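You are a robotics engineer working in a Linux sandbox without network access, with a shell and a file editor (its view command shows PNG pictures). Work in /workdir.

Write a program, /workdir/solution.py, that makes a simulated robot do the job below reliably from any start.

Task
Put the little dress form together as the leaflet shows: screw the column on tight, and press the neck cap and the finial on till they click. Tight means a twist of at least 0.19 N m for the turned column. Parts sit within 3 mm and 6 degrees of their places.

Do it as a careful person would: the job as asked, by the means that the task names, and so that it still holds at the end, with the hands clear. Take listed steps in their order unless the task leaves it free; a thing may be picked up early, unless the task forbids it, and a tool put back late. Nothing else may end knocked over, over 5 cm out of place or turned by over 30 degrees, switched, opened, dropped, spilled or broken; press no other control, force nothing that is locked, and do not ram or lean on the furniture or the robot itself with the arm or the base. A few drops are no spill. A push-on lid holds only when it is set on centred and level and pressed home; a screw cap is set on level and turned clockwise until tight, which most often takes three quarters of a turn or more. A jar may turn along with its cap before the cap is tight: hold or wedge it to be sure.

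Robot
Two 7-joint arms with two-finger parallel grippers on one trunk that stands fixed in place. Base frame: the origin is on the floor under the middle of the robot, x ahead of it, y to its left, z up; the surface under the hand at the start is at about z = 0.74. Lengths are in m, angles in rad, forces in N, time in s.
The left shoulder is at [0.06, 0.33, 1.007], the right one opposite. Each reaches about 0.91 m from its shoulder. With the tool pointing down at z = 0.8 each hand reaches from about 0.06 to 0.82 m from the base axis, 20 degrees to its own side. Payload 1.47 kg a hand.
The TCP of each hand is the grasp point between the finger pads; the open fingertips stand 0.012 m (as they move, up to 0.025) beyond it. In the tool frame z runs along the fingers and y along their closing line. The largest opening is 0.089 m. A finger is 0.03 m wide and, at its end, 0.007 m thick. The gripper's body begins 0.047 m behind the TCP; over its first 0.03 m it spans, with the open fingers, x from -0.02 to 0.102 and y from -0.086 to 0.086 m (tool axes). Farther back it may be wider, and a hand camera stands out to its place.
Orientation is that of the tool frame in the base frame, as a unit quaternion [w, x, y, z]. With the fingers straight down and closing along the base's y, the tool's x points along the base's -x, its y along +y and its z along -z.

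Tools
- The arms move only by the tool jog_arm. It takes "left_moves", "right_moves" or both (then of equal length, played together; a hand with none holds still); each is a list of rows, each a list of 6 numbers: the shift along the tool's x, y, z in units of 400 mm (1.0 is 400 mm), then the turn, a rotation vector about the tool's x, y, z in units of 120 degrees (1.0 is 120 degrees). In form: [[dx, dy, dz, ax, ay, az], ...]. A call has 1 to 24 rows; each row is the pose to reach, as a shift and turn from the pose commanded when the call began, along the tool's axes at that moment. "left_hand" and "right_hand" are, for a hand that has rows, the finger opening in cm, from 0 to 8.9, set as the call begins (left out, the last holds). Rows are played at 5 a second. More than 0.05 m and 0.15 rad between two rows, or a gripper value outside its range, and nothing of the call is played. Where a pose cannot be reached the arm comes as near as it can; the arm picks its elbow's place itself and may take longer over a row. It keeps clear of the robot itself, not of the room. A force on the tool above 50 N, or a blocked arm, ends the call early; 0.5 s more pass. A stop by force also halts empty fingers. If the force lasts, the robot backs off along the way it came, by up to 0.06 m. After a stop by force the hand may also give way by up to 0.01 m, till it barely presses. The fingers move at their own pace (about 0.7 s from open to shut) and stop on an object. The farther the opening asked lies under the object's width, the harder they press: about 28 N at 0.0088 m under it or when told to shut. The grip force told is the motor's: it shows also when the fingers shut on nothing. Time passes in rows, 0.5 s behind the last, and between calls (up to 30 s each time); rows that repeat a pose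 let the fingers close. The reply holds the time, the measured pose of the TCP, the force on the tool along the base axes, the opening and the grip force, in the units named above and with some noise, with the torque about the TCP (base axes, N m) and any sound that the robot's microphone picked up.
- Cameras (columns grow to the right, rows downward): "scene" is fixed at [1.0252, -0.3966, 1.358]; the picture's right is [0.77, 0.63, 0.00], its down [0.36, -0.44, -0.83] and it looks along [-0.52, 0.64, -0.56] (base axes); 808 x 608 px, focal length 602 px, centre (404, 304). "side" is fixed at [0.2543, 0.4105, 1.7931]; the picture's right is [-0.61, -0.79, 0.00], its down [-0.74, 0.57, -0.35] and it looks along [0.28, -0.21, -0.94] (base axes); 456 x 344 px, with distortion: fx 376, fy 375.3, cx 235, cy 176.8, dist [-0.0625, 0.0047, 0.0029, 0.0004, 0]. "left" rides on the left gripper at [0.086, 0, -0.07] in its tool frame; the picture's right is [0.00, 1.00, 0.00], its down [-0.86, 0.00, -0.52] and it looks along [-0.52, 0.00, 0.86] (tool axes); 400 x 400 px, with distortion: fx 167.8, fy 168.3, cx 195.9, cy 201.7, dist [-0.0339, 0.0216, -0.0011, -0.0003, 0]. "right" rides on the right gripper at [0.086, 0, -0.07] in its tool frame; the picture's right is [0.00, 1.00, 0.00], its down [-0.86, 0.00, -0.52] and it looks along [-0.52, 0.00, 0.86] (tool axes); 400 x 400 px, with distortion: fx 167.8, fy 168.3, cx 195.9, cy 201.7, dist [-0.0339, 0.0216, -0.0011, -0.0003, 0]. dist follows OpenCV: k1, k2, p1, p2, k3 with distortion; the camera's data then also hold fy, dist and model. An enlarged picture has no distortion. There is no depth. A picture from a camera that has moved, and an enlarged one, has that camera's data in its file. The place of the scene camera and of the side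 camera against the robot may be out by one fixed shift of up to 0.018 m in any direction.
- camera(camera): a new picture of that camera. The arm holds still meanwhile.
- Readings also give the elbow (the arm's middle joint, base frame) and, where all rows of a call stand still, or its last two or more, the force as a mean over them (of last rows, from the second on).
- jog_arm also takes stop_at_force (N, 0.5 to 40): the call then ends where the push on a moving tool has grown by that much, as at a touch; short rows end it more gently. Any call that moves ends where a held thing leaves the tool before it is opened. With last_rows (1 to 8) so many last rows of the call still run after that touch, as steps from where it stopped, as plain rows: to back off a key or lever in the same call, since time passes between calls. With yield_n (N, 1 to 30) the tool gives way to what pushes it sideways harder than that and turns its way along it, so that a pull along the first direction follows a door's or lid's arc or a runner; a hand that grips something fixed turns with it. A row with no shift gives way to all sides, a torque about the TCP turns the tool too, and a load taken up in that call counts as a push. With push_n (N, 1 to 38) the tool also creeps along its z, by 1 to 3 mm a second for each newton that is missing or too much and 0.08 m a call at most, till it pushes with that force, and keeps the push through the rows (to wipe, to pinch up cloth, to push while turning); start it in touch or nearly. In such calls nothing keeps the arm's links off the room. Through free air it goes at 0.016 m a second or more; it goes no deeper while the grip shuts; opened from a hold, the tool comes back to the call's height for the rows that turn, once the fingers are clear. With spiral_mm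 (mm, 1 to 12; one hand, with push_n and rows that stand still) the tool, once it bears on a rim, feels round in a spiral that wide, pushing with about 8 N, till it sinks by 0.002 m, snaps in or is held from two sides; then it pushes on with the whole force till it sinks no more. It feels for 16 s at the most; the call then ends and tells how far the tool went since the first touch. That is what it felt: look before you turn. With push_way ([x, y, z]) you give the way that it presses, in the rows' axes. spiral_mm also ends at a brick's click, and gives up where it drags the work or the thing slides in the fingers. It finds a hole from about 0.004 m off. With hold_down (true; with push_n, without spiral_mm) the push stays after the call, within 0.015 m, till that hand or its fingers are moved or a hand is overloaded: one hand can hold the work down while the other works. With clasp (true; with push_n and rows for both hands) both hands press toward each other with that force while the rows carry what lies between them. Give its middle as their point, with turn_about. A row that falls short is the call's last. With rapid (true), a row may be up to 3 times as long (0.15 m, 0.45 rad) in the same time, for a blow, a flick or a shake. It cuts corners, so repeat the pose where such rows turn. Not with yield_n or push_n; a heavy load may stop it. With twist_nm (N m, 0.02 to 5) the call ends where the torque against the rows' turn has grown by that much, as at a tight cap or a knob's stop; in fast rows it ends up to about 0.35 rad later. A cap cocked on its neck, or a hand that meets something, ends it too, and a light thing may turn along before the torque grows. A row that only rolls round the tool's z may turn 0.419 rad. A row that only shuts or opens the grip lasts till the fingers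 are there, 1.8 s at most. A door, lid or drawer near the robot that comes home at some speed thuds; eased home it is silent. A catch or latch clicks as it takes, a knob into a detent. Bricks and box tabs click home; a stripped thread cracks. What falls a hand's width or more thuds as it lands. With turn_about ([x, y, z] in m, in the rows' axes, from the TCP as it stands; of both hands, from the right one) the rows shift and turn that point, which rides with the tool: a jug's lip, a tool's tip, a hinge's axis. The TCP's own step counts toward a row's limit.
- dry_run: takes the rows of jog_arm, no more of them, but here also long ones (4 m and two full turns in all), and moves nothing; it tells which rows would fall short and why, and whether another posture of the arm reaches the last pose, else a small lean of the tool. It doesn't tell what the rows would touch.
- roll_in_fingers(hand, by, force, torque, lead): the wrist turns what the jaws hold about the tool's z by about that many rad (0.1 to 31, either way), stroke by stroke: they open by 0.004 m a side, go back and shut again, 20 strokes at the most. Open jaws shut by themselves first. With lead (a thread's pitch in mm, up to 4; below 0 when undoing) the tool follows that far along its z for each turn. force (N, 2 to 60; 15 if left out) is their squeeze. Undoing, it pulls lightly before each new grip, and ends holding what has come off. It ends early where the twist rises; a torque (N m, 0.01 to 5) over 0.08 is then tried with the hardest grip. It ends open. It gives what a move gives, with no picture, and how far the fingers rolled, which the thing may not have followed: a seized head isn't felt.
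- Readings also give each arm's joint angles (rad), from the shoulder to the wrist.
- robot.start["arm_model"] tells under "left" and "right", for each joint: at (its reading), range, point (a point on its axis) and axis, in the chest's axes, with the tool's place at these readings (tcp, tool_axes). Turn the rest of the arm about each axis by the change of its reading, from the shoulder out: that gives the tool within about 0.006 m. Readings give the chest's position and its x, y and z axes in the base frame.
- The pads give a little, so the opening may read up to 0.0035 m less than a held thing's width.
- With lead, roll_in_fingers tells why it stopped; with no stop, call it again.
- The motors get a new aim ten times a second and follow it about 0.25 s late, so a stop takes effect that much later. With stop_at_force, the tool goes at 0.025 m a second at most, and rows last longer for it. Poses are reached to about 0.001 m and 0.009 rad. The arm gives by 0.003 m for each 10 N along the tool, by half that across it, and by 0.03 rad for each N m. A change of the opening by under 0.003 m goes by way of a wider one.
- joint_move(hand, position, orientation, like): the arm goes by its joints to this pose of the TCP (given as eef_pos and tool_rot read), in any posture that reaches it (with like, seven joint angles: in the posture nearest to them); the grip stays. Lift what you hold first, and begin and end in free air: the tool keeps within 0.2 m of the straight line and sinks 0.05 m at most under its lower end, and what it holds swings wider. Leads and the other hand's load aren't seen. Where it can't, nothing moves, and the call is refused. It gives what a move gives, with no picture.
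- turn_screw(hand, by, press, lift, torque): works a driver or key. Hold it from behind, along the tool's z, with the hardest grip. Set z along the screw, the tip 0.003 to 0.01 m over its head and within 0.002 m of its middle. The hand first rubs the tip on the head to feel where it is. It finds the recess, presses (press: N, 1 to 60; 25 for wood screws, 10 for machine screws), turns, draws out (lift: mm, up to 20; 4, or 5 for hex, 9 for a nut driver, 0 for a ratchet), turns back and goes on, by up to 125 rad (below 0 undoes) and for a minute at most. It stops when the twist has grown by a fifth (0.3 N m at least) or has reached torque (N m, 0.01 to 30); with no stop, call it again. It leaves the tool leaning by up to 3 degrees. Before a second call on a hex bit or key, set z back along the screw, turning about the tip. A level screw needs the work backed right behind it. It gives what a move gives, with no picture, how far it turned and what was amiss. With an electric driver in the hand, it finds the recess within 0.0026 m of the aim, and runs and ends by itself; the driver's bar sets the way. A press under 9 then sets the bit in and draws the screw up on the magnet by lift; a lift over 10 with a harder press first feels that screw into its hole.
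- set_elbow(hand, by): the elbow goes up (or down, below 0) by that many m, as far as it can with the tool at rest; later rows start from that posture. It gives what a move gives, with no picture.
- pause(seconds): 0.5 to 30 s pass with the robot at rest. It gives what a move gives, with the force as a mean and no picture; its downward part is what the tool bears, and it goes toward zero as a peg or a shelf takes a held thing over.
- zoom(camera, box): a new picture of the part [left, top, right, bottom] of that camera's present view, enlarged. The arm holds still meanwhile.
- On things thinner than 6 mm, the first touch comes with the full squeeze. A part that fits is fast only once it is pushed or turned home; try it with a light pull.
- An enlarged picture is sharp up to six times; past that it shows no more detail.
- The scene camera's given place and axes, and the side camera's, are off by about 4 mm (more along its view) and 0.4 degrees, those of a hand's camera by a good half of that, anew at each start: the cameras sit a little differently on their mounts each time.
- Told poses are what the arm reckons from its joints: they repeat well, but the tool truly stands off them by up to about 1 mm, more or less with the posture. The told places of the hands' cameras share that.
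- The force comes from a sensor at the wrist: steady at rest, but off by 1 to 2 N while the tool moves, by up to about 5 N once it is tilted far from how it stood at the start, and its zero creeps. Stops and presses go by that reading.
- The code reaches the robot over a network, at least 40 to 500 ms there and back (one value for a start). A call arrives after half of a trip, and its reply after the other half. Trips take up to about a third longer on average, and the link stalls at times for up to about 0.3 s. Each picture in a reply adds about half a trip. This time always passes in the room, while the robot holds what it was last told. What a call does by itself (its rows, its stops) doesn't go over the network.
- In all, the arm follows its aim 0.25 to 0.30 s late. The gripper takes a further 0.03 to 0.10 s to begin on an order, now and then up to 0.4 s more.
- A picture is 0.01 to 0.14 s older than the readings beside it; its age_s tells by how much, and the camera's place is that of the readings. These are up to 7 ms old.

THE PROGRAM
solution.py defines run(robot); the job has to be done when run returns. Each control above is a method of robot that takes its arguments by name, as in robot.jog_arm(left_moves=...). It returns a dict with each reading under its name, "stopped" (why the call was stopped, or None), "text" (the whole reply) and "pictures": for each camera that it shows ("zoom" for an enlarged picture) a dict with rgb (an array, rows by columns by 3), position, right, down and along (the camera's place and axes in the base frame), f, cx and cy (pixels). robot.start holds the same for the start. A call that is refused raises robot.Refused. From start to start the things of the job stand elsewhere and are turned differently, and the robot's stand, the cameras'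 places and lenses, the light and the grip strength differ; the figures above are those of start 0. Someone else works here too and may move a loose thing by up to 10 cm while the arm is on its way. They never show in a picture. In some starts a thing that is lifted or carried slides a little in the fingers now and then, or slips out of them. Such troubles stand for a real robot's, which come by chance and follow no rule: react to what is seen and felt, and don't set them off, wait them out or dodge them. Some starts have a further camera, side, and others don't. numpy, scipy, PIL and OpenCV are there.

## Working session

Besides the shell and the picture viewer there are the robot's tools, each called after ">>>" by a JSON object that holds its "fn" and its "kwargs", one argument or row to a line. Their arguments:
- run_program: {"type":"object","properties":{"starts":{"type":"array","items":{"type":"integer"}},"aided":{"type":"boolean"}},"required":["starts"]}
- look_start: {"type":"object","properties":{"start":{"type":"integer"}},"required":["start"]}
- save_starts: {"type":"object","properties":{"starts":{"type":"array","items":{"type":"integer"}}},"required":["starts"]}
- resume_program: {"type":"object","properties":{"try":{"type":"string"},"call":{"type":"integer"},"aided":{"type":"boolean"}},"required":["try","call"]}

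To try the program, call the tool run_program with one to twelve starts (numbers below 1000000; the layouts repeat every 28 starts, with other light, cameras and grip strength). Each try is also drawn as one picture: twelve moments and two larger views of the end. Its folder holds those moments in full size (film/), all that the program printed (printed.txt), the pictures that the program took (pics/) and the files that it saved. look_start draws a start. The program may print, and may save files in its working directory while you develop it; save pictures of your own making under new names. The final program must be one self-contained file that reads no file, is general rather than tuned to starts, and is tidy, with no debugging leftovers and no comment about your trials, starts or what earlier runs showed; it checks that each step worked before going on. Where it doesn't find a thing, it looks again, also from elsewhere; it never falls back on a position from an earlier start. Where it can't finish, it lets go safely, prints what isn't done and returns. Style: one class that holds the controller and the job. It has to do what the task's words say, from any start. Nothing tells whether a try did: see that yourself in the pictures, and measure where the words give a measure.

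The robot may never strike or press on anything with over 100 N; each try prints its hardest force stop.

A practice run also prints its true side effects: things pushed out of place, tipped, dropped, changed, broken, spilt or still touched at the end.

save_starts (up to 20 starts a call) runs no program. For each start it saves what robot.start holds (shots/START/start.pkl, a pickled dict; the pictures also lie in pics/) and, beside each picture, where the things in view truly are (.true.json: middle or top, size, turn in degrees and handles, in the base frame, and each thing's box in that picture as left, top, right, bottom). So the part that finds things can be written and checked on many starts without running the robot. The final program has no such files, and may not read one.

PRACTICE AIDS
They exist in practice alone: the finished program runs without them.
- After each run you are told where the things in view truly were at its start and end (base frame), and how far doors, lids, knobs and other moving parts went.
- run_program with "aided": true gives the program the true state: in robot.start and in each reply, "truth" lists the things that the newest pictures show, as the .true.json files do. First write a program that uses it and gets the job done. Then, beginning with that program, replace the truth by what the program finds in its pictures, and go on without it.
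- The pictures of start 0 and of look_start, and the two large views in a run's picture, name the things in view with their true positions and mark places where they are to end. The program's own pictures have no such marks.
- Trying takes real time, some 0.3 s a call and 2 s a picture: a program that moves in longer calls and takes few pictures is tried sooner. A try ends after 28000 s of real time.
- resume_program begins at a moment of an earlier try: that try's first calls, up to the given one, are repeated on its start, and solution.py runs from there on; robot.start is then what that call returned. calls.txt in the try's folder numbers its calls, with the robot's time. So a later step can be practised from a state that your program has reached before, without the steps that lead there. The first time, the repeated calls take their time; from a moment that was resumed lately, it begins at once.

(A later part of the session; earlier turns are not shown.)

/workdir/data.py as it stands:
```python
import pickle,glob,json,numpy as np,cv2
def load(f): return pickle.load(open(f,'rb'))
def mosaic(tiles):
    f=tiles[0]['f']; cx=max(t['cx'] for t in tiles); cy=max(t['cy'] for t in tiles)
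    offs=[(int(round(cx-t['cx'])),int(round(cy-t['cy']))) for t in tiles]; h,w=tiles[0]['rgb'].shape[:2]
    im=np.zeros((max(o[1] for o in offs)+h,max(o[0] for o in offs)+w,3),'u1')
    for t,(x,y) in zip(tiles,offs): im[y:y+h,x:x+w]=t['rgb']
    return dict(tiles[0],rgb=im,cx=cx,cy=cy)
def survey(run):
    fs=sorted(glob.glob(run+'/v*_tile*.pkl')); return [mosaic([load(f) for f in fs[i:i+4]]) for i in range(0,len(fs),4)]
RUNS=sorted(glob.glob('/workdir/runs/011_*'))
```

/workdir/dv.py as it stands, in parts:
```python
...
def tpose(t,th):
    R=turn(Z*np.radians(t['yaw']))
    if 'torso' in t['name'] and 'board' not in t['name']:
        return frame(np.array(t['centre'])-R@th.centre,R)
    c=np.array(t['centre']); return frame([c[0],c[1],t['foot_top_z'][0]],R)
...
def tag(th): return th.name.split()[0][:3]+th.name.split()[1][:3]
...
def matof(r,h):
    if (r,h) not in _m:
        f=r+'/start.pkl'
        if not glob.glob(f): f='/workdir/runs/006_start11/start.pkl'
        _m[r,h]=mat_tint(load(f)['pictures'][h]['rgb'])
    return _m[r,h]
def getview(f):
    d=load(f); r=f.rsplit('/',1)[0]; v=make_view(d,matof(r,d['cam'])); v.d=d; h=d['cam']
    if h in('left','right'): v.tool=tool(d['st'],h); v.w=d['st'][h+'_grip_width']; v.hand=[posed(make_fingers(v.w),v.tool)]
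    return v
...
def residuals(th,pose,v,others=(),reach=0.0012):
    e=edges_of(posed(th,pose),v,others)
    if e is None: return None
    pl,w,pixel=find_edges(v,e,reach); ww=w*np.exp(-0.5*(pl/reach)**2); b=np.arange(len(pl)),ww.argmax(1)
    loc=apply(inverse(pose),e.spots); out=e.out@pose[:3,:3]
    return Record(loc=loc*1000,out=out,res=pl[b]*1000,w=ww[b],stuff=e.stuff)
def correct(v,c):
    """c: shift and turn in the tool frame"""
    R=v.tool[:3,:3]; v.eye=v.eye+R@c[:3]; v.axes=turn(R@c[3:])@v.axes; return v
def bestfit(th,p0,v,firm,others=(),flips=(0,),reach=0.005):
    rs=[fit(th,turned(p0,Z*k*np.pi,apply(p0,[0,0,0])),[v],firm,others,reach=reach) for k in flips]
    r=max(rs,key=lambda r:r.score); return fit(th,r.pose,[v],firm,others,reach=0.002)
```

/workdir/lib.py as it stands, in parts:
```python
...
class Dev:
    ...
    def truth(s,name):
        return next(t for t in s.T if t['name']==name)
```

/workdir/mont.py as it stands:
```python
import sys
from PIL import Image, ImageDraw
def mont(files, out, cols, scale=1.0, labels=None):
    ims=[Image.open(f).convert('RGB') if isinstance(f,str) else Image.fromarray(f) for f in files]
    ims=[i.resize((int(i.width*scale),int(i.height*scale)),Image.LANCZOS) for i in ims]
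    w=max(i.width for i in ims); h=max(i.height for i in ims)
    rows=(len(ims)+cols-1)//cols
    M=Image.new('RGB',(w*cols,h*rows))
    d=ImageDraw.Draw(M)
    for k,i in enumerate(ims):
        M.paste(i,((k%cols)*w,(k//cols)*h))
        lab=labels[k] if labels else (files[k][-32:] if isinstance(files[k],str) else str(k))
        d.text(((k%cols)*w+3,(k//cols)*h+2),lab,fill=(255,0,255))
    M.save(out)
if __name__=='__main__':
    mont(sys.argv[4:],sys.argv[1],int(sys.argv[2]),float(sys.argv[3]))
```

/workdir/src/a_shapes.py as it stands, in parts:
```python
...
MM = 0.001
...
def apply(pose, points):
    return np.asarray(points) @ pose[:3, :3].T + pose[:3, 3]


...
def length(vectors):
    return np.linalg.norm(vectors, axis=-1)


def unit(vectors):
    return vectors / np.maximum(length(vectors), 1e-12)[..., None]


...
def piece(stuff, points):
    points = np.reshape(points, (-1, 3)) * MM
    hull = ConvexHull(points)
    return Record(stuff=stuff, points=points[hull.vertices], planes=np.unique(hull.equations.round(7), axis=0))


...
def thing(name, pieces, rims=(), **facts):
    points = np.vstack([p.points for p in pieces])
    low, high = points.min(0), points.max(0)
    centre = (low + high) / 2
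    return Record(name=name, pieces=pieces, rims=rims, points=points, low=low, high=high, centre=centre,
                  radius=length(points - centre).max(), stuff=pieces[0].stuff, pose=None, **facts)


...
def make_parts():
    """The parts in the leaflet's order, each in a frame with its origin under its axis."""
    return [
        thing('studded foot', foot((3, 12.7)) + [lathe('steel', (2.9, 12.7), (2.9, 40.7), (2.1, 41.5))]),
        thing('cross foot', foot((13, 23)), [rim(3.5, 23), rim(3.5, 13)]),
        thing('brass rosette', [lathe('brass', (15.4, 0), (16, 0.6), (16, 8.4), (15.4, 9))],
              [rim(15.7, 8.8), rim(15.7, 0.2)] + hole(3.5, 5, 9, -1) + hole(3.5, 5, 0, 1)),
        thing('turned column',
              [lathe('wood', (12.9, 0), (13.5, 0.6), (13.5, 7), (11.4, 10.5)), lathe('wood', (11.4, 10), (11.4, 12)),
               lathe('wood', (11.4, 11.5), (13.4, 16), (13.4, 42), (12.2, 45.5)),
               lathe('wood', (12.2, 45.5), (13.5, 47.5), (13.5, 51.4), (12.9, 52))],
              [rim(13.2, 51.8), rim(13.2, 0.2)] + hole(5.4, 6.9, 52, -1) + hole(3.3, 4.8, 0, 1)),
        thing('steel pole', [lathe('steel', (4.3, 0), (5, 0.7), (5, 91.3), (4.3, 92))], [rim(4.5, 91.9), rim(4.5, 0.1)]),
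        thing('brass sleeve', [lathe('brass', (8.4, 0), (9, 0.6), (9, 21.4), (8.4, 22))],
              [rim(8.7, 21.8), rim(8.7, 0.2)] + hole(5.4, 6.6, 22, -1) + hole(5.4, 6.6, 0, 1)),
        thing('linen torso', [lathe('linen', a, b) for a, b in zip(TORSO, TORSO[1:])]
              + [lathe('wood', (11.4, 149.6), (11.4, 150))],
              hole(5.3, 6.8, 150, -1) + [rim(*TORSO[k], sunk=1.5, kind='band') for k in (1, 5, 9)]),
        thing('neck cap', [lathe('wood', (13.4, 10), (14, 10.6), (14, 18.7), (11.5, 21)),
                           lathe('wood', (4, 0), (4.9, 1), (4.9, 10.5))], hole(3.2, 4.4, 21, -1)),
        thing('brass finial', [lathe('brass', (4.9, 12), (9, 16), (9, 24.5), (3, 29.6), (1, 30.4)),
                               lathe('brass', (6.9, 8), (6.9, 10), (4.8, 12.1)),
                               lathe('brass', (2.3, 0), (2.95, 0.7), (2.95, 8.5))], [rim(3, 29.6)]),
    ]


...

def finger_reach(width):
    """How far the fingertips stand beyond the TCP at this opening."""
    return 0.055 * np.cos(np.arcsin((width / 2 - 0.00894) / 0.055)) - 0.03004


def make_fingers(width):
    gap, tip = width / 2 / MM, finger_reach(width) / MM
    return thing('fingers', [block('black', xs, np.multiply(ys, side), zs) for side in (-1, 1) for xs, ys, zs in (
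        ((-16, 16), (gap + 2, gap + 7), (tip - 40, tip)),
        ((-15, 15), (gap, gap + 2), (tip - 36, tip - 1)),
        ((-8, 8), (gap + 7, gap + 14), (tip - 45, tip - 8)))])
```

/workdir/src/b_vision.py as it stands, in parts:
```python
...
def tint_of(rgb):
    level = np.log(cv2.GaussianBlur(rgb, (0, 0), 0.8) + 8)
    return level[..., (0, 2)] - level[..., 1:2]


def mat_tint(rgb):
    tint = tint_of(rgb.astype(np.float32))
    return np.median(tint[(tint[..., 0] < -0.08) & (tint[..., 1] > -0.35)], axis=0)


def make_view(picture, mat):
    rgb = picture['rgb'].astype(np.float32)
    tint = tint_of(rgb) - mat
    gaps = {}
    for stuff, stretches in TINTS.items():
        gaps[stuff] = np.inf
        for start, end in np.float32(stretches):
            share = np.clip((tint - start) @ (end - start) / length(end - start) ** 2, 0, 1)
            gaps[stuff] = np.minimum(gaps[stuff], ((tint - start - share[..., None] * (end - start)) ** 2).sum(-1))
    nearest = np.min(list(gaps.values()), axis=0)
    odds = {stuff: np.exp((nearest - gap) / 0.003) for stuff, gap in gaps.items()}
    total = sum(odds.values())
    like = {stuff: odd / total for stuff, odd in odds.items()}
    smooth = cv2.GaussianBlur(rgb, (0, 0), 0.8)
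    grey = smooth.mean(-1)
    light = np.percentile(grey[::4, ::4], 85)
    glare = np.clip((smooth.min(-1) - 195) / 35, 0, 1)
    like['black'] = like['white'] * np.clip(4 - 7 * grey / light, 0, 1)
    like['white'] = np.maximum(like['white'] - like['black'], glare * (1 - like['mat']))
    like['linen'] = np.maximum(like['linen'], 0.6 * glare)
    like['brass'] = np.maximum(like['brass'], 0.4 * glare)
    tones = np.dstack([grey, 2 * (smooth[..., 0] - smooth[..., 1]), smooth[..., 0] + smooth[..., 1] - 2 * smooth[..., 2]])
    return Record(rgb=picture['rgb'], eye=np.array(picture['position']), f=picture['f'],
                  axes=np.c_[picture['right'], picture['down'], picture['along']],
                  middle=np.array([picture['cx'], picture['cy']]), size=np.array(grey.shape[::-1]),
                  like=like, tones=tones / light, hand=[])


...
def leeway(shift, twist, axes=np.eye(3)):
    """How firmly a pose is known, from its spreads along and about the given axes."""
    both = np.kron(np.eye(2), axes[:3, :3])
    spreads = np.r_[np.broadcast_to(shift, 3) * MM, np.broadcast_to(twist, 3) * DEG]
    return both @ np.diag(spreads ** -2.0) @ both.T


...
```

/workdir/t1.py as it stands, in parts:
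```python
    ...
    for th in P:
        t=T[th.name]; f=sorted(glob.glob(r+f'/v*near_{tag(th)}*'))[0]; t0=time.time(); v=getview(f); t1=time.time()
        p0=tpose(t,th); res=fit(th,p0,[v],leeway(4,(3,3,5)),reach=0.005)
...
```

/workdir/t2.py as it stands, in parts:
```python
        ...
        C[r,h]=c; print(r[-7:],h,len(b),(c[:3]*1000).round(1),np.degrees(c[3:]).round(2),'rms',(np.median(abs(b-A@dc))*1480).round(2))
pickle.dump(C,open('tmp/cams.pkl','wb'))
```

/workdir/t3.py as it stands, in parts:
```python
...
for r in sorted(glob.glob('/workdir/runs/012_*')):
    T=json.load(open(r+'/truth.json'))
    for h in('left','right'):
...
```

View /workdir/tmp/a.png

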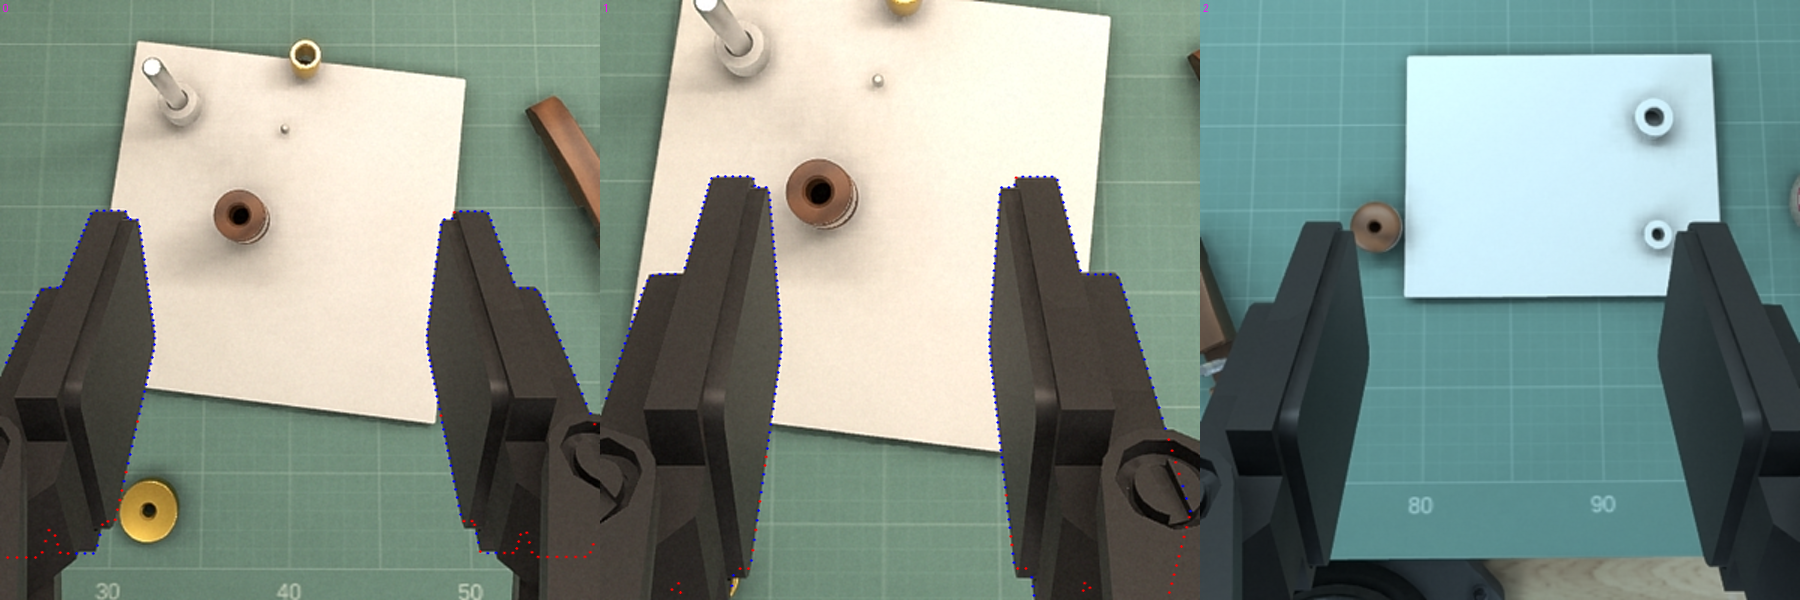

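```bash
cd /workdir && python3 - <<'EOF'
a=open('src/a_shapes.py').read()
i=a.index('def make_fingers')
a=a[:i]+'''def make_fingers(width):
    gap, tip = width / 2 / MM + 0.05, finger_reach(width) / MM
    angle = np.linspace(0, np.pi / 2, 5)
    pieces = []
    for side, (half, corner, inner, outer, back) in product((-1, 1), FINGER):
        end = np.c_[half - corner + corner * np.cos(angle), tip - back - corner + corner * np.sin(angle)]
        pieces.append(piece('black', [(hand * x, side * (gap + y), z) for x, z in [*end, (half, tip - 42)]
                                      for hand in (-1, 1) for y in (inner, outer)]))
    return thing('fingers', pieces)
'''
a=a.replace('''def finger_reach''','''# Pad, plate and rib of a finger: half width, corner radius, inner and outer face, set back from the tip.
FINGER = [(14.8, 3.1, 0, 2.2, 1.1), (16, 3.6, 2, 6.9, 0), (8.1, 8, 6.7, 13.9, 7)]


def finger_reach''')
open('src/a_shapes.py','w').write(a)
b=open('src/b_vision.py').read()
i=b.index('def mat_tint'); j=b.index('def make_view')
b=b[:i]+'''def mat_tint(rgb):
    """The commonest greenish tint of a picture."""
    tint = tint_of(rgb.astype(np.float32)).reshape(-1, 2)
    tint = tint[tint[:, 0] < min(-0.05, np.percentile(tint[:, 0], 10) + 0.08)]
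    return np.median(tint, axis=0)


'''+b[j:]
open('src/b_vision.py','w').write(b)
EOF
cat > t5.py <<'EOF'
from dv import *
r='/workdir/runs/012_start59'
print([mat_tint(load(f)['rgb']).round(2).tolist() for f in sorted(glob.glob(r+'/v*'))][12:],matof(r,'right'))
P=make_parts(); D={}
for r in RUNS:
    T=json.load(open(r+'/truth.json'))
    for th in P:
        t=T[th.name]
        if t['tilt']>5: continue
        for f in sorted(glob.glob(r+f'/v*near_{tag(th)}*')):
            v=getview(f); correct(v,pickle.load(open('tmp/cams.pkl','rb'))[r,v.d['cam']]); p0=tpose(t,th)
            res=bestfit(th,p0,v,leeway(3,(0.5,0.5,3)),flips=(0,1) if 'torso' in th.name else (0,),reach=0.003)
            X0=apply(p0,th.centre); dep=(apply(res.pose,th.centre)-X0)@unit(X0-v.eye)/length(X0-v.eye)*100
            D.setdefault(th.name,[]).append((f,res.pose,res.score,dep,residuals(th,res.pose,v)))
for th in P:
    L=D[th.name]; print('==',th.name,'score',np.percentile([l[2] for l in L],[0,50,100]).round(2),'dep%',np.percentile([l[3] for l in L],[10,50,90]).round(2))
    if 'torso' in th.name: continue
    R=Record(**{k:np.concatenate([getattr(l[4],k) for l in L]) for k in('loc','out','res','w','stuff')})
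    if 'foot' in th.name:
        key=[(s,int(abs(l[0])//12)*12,int(l[2]>3.6),'xyz'[np.argmax(abs(o))]) for s,l,o in zip(R.stuff,R.loc,R.out)]; sg=np.where(R.stuff=='rim',np.sign((R.loc[:,:2]*R.out[:,:2]).sum(1)),1)
    else:
        rad=unit(R.loc*[1,1,0]); sg=np.where(R.stuff=='rim',np.sign((rad*R.out).sum(1)),1); oz=R.out[:,2]*sg
        key=[(s,round(l[2]/2)*2,round(np.hypot(*l[:2])),int(np.round(o*2))) for s,l,o in zip(R.stuff,R.loc,oz)]
    G={}
    for k,x,w in zip(key,R.res*sg,R.w): G.setdefault(k,[]).append((x,w))
    print('; '.join(f"{k[0][0]}{k[1:]} {np.median([x for x,w in g if w>0.2] or [9]):.2f} w{np.mean([w for x,w in g]):.1f}".replace(', ',',') for k,g in sorted(G.items()) if len(g)>len(R.w)/70))
pickle.dump([(l[0],l[1]) for l in D['linen torso']],open('tmp/torso.pkl','wb'))
EOF
python3 t5.py
```

```text
[[-0.4000000059604645, 0.0], [-0.4000000059604645, 0.0], [-0.4000000059604645, 0.0], [-0.4000000059604645, 0.0], [-0.38999998569488525, 0.009999999776482582], [-0.38999998569488525, 0.009999999776482582], [-0.38999998569488525, 0.009999999776482582], [-0.38999998569488525, 0.009999999776482582], [-0.4000000059604645, 0.0], [-0.38999998569488525, 0.009999999776482582], [-0.4000000059604645, 0.009999999776482582], [-0.4000000059604645, 0.0]] [-0.39522982  0.00590992]
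== studded foot score [0.49 0.78 0.95] dep% [-0.56 -0.06  0.87]
s(0,1,'x') -0.01 w0.9; s(0,1,'y') -0.02 w0.9; w(0,0,'y') -0.05 w0.6; w(0,1,'y') -0.09 w0.8; w(12,0,'y') -0.07 w0.5; w(12,1,'y') -0.03 w1.0; w(24,0,'y') -0.07 w0.5; w(24,1,'y') -0.04 w1.0; w(36,0,'y') -0.07 w0.5; w(36,1,'y') -0.02 w1.0; w(48,0,'y') -0.07 w0.6; w(48,1,'y') -0.03 w1.0; w(60,0,'y') -0.03 w0.6; w(60,1,'y') -0.03 w1.0; w(72,0,'x') 0.05 w0.9; w(72,0,'y') -0.07 w0.7; w(72,1,'x') 0.08 w0.9; w(72,1,'y') -0.37 w0.8
== cross foot score [0.52 0.81 0.94] dep% [-0.96  0.2   1.1 ]
r(0,1,'x') 0.16 w0.9; r(0,1,'y') 0.21 w0.9; w(0,1,'y') -0.06 w0.9; w(12,0,'y') -0.03 w0.7; w(12,1,'y') -0.06 w1.0; w(24,0,'y') -0.05 w0.7; w(24,1,'y') -0.05 w1.0; w(36,0,'y') -0.05 w0.7; w(36,1,'y') -0.03 w1.0; w(48,0,'y') -0.06 w0.7; w(48,1,'y') -0.02 w1.0; w(60,0,'y') -0.00 w0.7; w(60,1,'y') 0.02 w0.9; w(72,0,'x') 0.06 w0.9; w(72,0,'y') -0.04 w0.7; w(72,1,'x') 0.06 w0.9; w(72,1,'y') -0.23 w0.8
== brass rosette score [0.7  0.81 0.87] dep% [-0.6   0.42  1.16]
b(0,16,-1) 0.03 w0.9; b(0,16,0) -0.15 w0.7; b(8,16,0) -0.02 w0.8; b(8,16,1) -0.00 w1.0; r(8,3,0) 0.03 w1.0; r(8,3,1) 0.12 w1.0; r(8,4,-1) 0.37 w0.9; r(8,4,0) 0.03 w1.0; r(8,4,1) 0.15 w1.0; r(8,5,0) -0.22 w0.9; r(8,16,-1) 0.26 w1.0; r(8,16,0) 0.23 w1.0; r(8,16,1) 0.06 w1.0; r(10,5,-1) -0.33 w0.9; r(10,5,0) -0.25 w0.9; r(10,5,1) -0.19 w0.7
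== turned column score [0.6  0.65 0.9 ] dep% [1.33 2.6  3.41]
r(50,5,-1) -0.12 w1.0; r(50,5,0) -0.04 w0.9; r(50,5,1) 0.07 w0.9; r(52,7,-1) -0.50 w0.8; r(52,7,0) -0.16 w0.8; r(52,7,1) -0.08 w0.6; r(52,13,-1) 0.19 w0.8; r(52,13,0) 0.16 w1.0; r(52,13,1) -0.01 w1.0; w(0,13,-1) -0.14 w0.5; w(0,13,0) 0.14 w0.7; w(8,13,0) 0.51 w0.4; w(16,13,0) 0.13 w0.3; w(42,13,0) 0.22 w0.8; w(48,13,0) -0.14 w0.8; w(52,13,0) -0.08 w1.0; w(52,13,1) -0.05 w1.0
== steel pole score [0.54 0.64 0.8 ] dep% [0.64 1.04 1.69]
r(92,4,-1) -0.51 w0.6; r(92,4,0) 0.03 w0.9; r(92,4,1) -0.04 w0.9; r(92,5,-1) -0.75 w0.6; r(92,5,0) 0.12 w0.9; r(92,5,1) 0.02 w0.9; s(0,5,-1) -0.36 w0.3; s(0,5,0) 0.27 w0.4; s(8,5,0) -0.25 w0.4; s(28,5,0) 0.07 w0.6; s(58,5,0) 0.00 w0.9; s(90,5,0) -0.00 w0.9; s(92,5,0) -0.17 w0.9; s(92,5,1) -0.09 w0.9
== brass sleeve score [0.61 0.82 0.9 ] dep% [-0.45  0.34  1.  ]
b(0,9,-1) 0.06 w0.9; b(0,9,0) -0.11 w0.7; b(22,9,0) -0.02 w0.8; b(22,9,1) 0.03 w1.0; r(20,5,-1) 0.36 w0.9; r(20,5,0) -0.04 w1.0; r(20,5,1) 0.00 w1.0; r(22,7,-1) -0.22 w1.0; r(22,7,0) -0.13 w0.9; r(22,7,1) -0.02 w0.8; r(22,9,-1) 0.20 w1.0; r(22,9,0) 0.21 w1.0; r(22,9,1) 0.10 w1.0
== linen torso score [0.34 0.45 0.52] dep% [-4.11 -2.19 -1.2 ]
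== neck cap score [0.75 0.81 0.97] dep% [-0.13  0.47  1.17]
r(20,3,-1) 0.03 w1.0; r(20,3,0) 0.01 w0.9; r(20,3,1) 0.05 w0.9; r(20,4,0) -0.13 w0.8; r(22,4,-1) -0.54 w0.9; r(22,4,0) -0.13 w0.8; r(22,4,1) -0.15 w0.8; w(10,14,-1) 0.06 w0.6; w(10,14,0) -0.12 w0.7; w(18,14,0) 0.01 w1.0; w(18,14,1) -0.01 w1.0
== brass finial score [0.6  0.76 0.87] dep% [0.34 1.43 1.9 ]
b(8,7,-1) 0.08 w0.8; b(8,7,0) 0.06 w0.8; b(16,9,-1) 0.17 w0.8; b(16,9,0) -0.29 w0.6; b(20,9,0) -0.13 w0.9; b(22,9,0) -0.05 w1.0; b(24,9,0) -0.11 w1.0; b(24,9,1) -0.06 w1.0; r(30,3,-1) -0.10 w0.8; r(30,3,0) -0.07 w0.8; r(30,3,1) 0.26 w0.9
```

```bash
cd /workdir && ls && cat src/a_shapes.py
```

```text
__pycache__
col.py
data.py
dv.py
exp1.py
lib.py
mont.py
pics
pk.py
rect.py
runs
shots
solution.py
src
start0
t1.py
t2.py
t3.py
t4.py
t5.py
tab.py
tmp
"""Put the table dress form together as its leaflet shows.

Every thing is modelled as a union of convex pieces. The hand cameras find the
parts by fitting those models to outlines in their pictures, and the same models
keep the hands clear of what stands about. Each part is picked up, measured in
the fingers, brought over its place and lowered by feel.
"""
from itertools import product
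from types import SimpleNamespace as Record

import cv2
import numpy as np
from scipy.spatial import ConvexHull
from scipy.spatial.transform import Rotation

MM = 0.001
DEG = np.pi / 180
TABLE = 0.74
BOARD = 8 * MM
X, Y, Z = np.eye(3)


# ---------------------------------------------------------------- poses

def frame(place=(0, 0, 0), axes=np.eye(3)):
    pose = np.eye(4)
    pose[:3, :3], pose[:3, 3] = axes, place
    return pose


def turn(vector):
    return Rotation.from_rotvec(vector).as_matrix()


def turn_of(axes):
    return Rotation.from_matrix(axes[:3, :3]).as_rotvec()


def apply(pose, points):
    return np.asarray(points) @ pose[:3, :3].T + pose[:3, 3]


def inverse(pose):
    return frame(-pose[:3, 3] @ pose[:3, :3], pose[:3, :3].T)


def shifted(pose, by):
    return frame(by) @ pose


def turned(pose, vector, pivot):
    rotation = turn(vector)
    return frame(pivot - rotation @ pivot, rotation) @ pose


def length(vectors):
    return np.linalg.norm(vectors, axis=-1)


def unit(vectors):
    return vectors / np.maximum(length(vectors), 1e-12)[..., None]


def wrap(angle):
    return (angle + np.pi) % (2 * np.pi) - np.pi


def heading(vector):
    return np.arctan2(vector[1], vector[0])


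def swing(start, goal):
    """The shortest rotation vector that takes one direction to another."""
    axis = np.cross(start, goal)
    return unit(axis) * np.arctan2(length(axis), start @ goal)


# ---------------------------------------------------------------- shapes (tables in mm)

def piece(stuff, points):
    points = np.reshape(points, (-1, 3)) * MM
    hull = ConvexHull(points)
    return Record(stuff=stuff, points=points[hull.vertices], planes=np.unique(hull.equations.round(7), axis=0))


def block(stuff, xs, ys, zs):
    return piece(stuff, list(product(xs, ys, zs)))


def ring(radius, z, front=None, back=None, at=(0, 0)):
    angle = np.arange(40) * np.pi / 20
    depth = np.where(np.sin(angle) > 0, front or radius, back or radius)
    return np.c_[at[0] + radius * np.cos(angle), at[1] + depth * np.sin(angle), np.full(40, z)]


def lathe(stuff, *profile, at=(0, 0)):
    return piece(stuff, [ring(*section, at=at) for section in profile])


def rim(*section, sunk=0.4, kind='rim'):
    """A line round the axis that shows in pictures; it may lie a little sunk under the surface."""
    points = ring(*section) * MM
    return Record(points=points, along=unit(np.roll(points, -1, 0) - np.roll(points, 1, 0)), sunk=sunk * MM, kind=kind)


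def hole(bore, mouth, face, inward):
    depth = mouth - bore
    return [rim(mouth, face), rim(bore, face + inward * depth, sunk=1.5 * depth)]


def slab(*outline):
    """A piece of a foot: its side outline, 18 mm wide, with eased edges."""
    outline = np.array(outline, float)
    eased = outline + 0.5 * np.sign(outline.mean(0) - outline) * [0, 1]
    return piece('wood', [(x, side * y, z) for points, y in ((outline, 8.5), (eased, 9))
                          for x, z in points for side in (-1, 1)])


def foot(bridge):
    arm = [(9.4, 3), (9.4, 23), (30, 23), (56, 17.7), (70, 13.3), (75, 8.3), (75, 3)]
    toe = [(55, 4), (59, 0), (75, 0), (75, 4)]
    return [slab(*np.multiply(outline, (side, 1))) for side in (-1, 1) for outline in (arm, toe)] + \
           [slab(*product((-11, 11), bridge))]


def thing(name, pieces, rims=(), **facts):
    points = np.vstack([p.points for p in pieces])
    low, high = points.min(0), points.max(0)
    centre = (low + high) / 2
    return Record(name=name, pieces=pieces, rims=rims, points=points, low=low, high=high, centre=centre,
                  radius=length(points - centre).max(), stuff=pieces[0].stuff, pose=None, **facts)


# Sections of the torso: half width, height, depth of the front, depth of the back.
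TORSO = [(38.2, 0, 25.6, 27.5), (38.6, 15, 25.9, 28.3), (37.8, 22, 25.2, 27.5), (34.8, 31, 23.5, 24.5),
         (28, 43, 21, 19.6), (26.5, 53, 20.1, 18.4), (27.3, 61, 20.6, 18.6), (29.8, 71, 23, 20),
         (32, 81, 27, 21.2), (34, 91, 29.6, 22), (35.4, 99, 27.7, 22.4), (37.2, 111, 22, 21.6),
         (38.3, 123, 16.4, 17.4), (37.3, 126, 15.3, 16.2), (31, 130, 13.8, 14.4), (13, 137, 11.9, 11.9),
         (11.5, 141), (11.4, 149.6)]


def make_parts():
    """The parts in the leaflet's order, each in a frame with its origin under its axis."""
    return [
        thing('studded foot', foot((3, 12.7)) + [lathe('steel', (2.9, 12.7), (2.9, 40.7), (2.1, 41.5))]),
        thing('cross foot', foot((13, 23)), [rim(3.5, 23), rim(3.5, 13)]),
        thing('brass rosette', [lathe('brass', (15.4, 0), (16, 0.6), (16, 8.4), (15.4, 9))],
              [rim(15.7, 8.8), rim(15.7, 0.2)] + hole(3.5, 5, 9, -1) + hole(3.5, 5, 0, 1)),
        thing('turned column',
              [lathe('wood', (12.9, 0), (13.5, 0.6), (13.5, 7), (11.4, 10.5)), lathe('wood', (11.4, 10), (11.4, 12)),
               lathe('wood', (11.4, 11.5), (13.4, 16), (13.4, 42), (12.2, 45.5)),
               lathe('wood', (12.2, 45.5), (13.5, 47.5), (13.5, 51.4), (12.9, 52))],
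              [rim(13.2, 51.8), rim(13.2, 0.2)] + hole(5.4, 6.9, 52, -1) + hole(3.3, 4.8, 0, 1)),
        thing('steel pole', [lathe('steel', (4.3, 0), (5, 0.7), (5, 91.3), (4.3, 92))], [rim(4.5, 91.9), rim(4.5, 0.1)]),
        thing('brass sleeve', [lathe('brass', (8.4, 0), (9, 0.6), (9, 21.4), (8.4, 22))],
              [rim(8.7, 21.8), rim(8.7, 0.2)] + hole(5.4, 6.6, 22, -1) + hole(5.4, 6.6, 0, 1)),
        thing('linen torso', [lathe('linen', a, b) for a, b in zip(TORSO, TORSO[1:])]
              + [lathe('wood', (11.4, 149.6), (11.4, 150))],
              hole(5.3, 6.8, 150, -1) + [rim(*TORSO[k], sunk=1.5, kind='band') for k in (1, 5, 9)]),
        thing('neck cap', [lathe('wood', (13.4, 10), (14, 10.6), (14, 18.7), (11.5, 21)),
                           lathe('wood', (4, 0), (4.9, 1), (4.9, 10.5))], hole(3.2, 4.4, 21, -1)),
        thing('brass finial', [lathe('brass', (4.9, 12), (9, 16), (9, 24.5), (3, 29.6), (1, 30.4)),
                               lathe('brass', (6.9, 8), (6.9, 10), (4.8, 12.1)),
                               lathe('brass', (2.3, 0), (2.95, 0.7), (2.95, 8.5))], [rim(3, 29.6)]),
    ]


def make_boards():
    return [thing('stand parts board', [block('white', (-100, 100), (-100, 100), (0, 8))]),
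            thing('torso board', [block('white', (-90, 90), (-70, 70), (0, 8))])]


# Pad, plate and rib of a finger: half width, corner radius, inner and outer face, set back from the tip.
FINGER = [(14.8, 3.1, 0, 2.2, 1.1), (16, 3.6, 2, 6.9, 0), (8.1, 8, 6.7, 13.9, 7)]


def finger_reach(width):
    """How far the fingertips stand beyond the TCP at this opening."""
    return 0.055 * np.cos(np.arcsin((width / 2 - 0.00894) / 0.055)) - 0.03004


def make_fingers(width):
    gap, tip = width / 2 / MM + 0.05, finger_reach(width) / MM
    angle = np.linspace(0, np.pi / 2, 5)
    pieces = []
    for side, (half, corner, inner, outer, back) in product((-1, 1), FINGER):
        end = np.c_[half - corner + corner * np.cos(angle), tip - back - corner + corner * np.sin(angle)]
        pieces.append(piece('black', [(hand * x, side * (gap + y), z) for x, z in [*end, (half, tip - 42)]
                                      for hand in (-1, 1) for y in (inner, outer)]))
    return thing('fingers', pieces)
```

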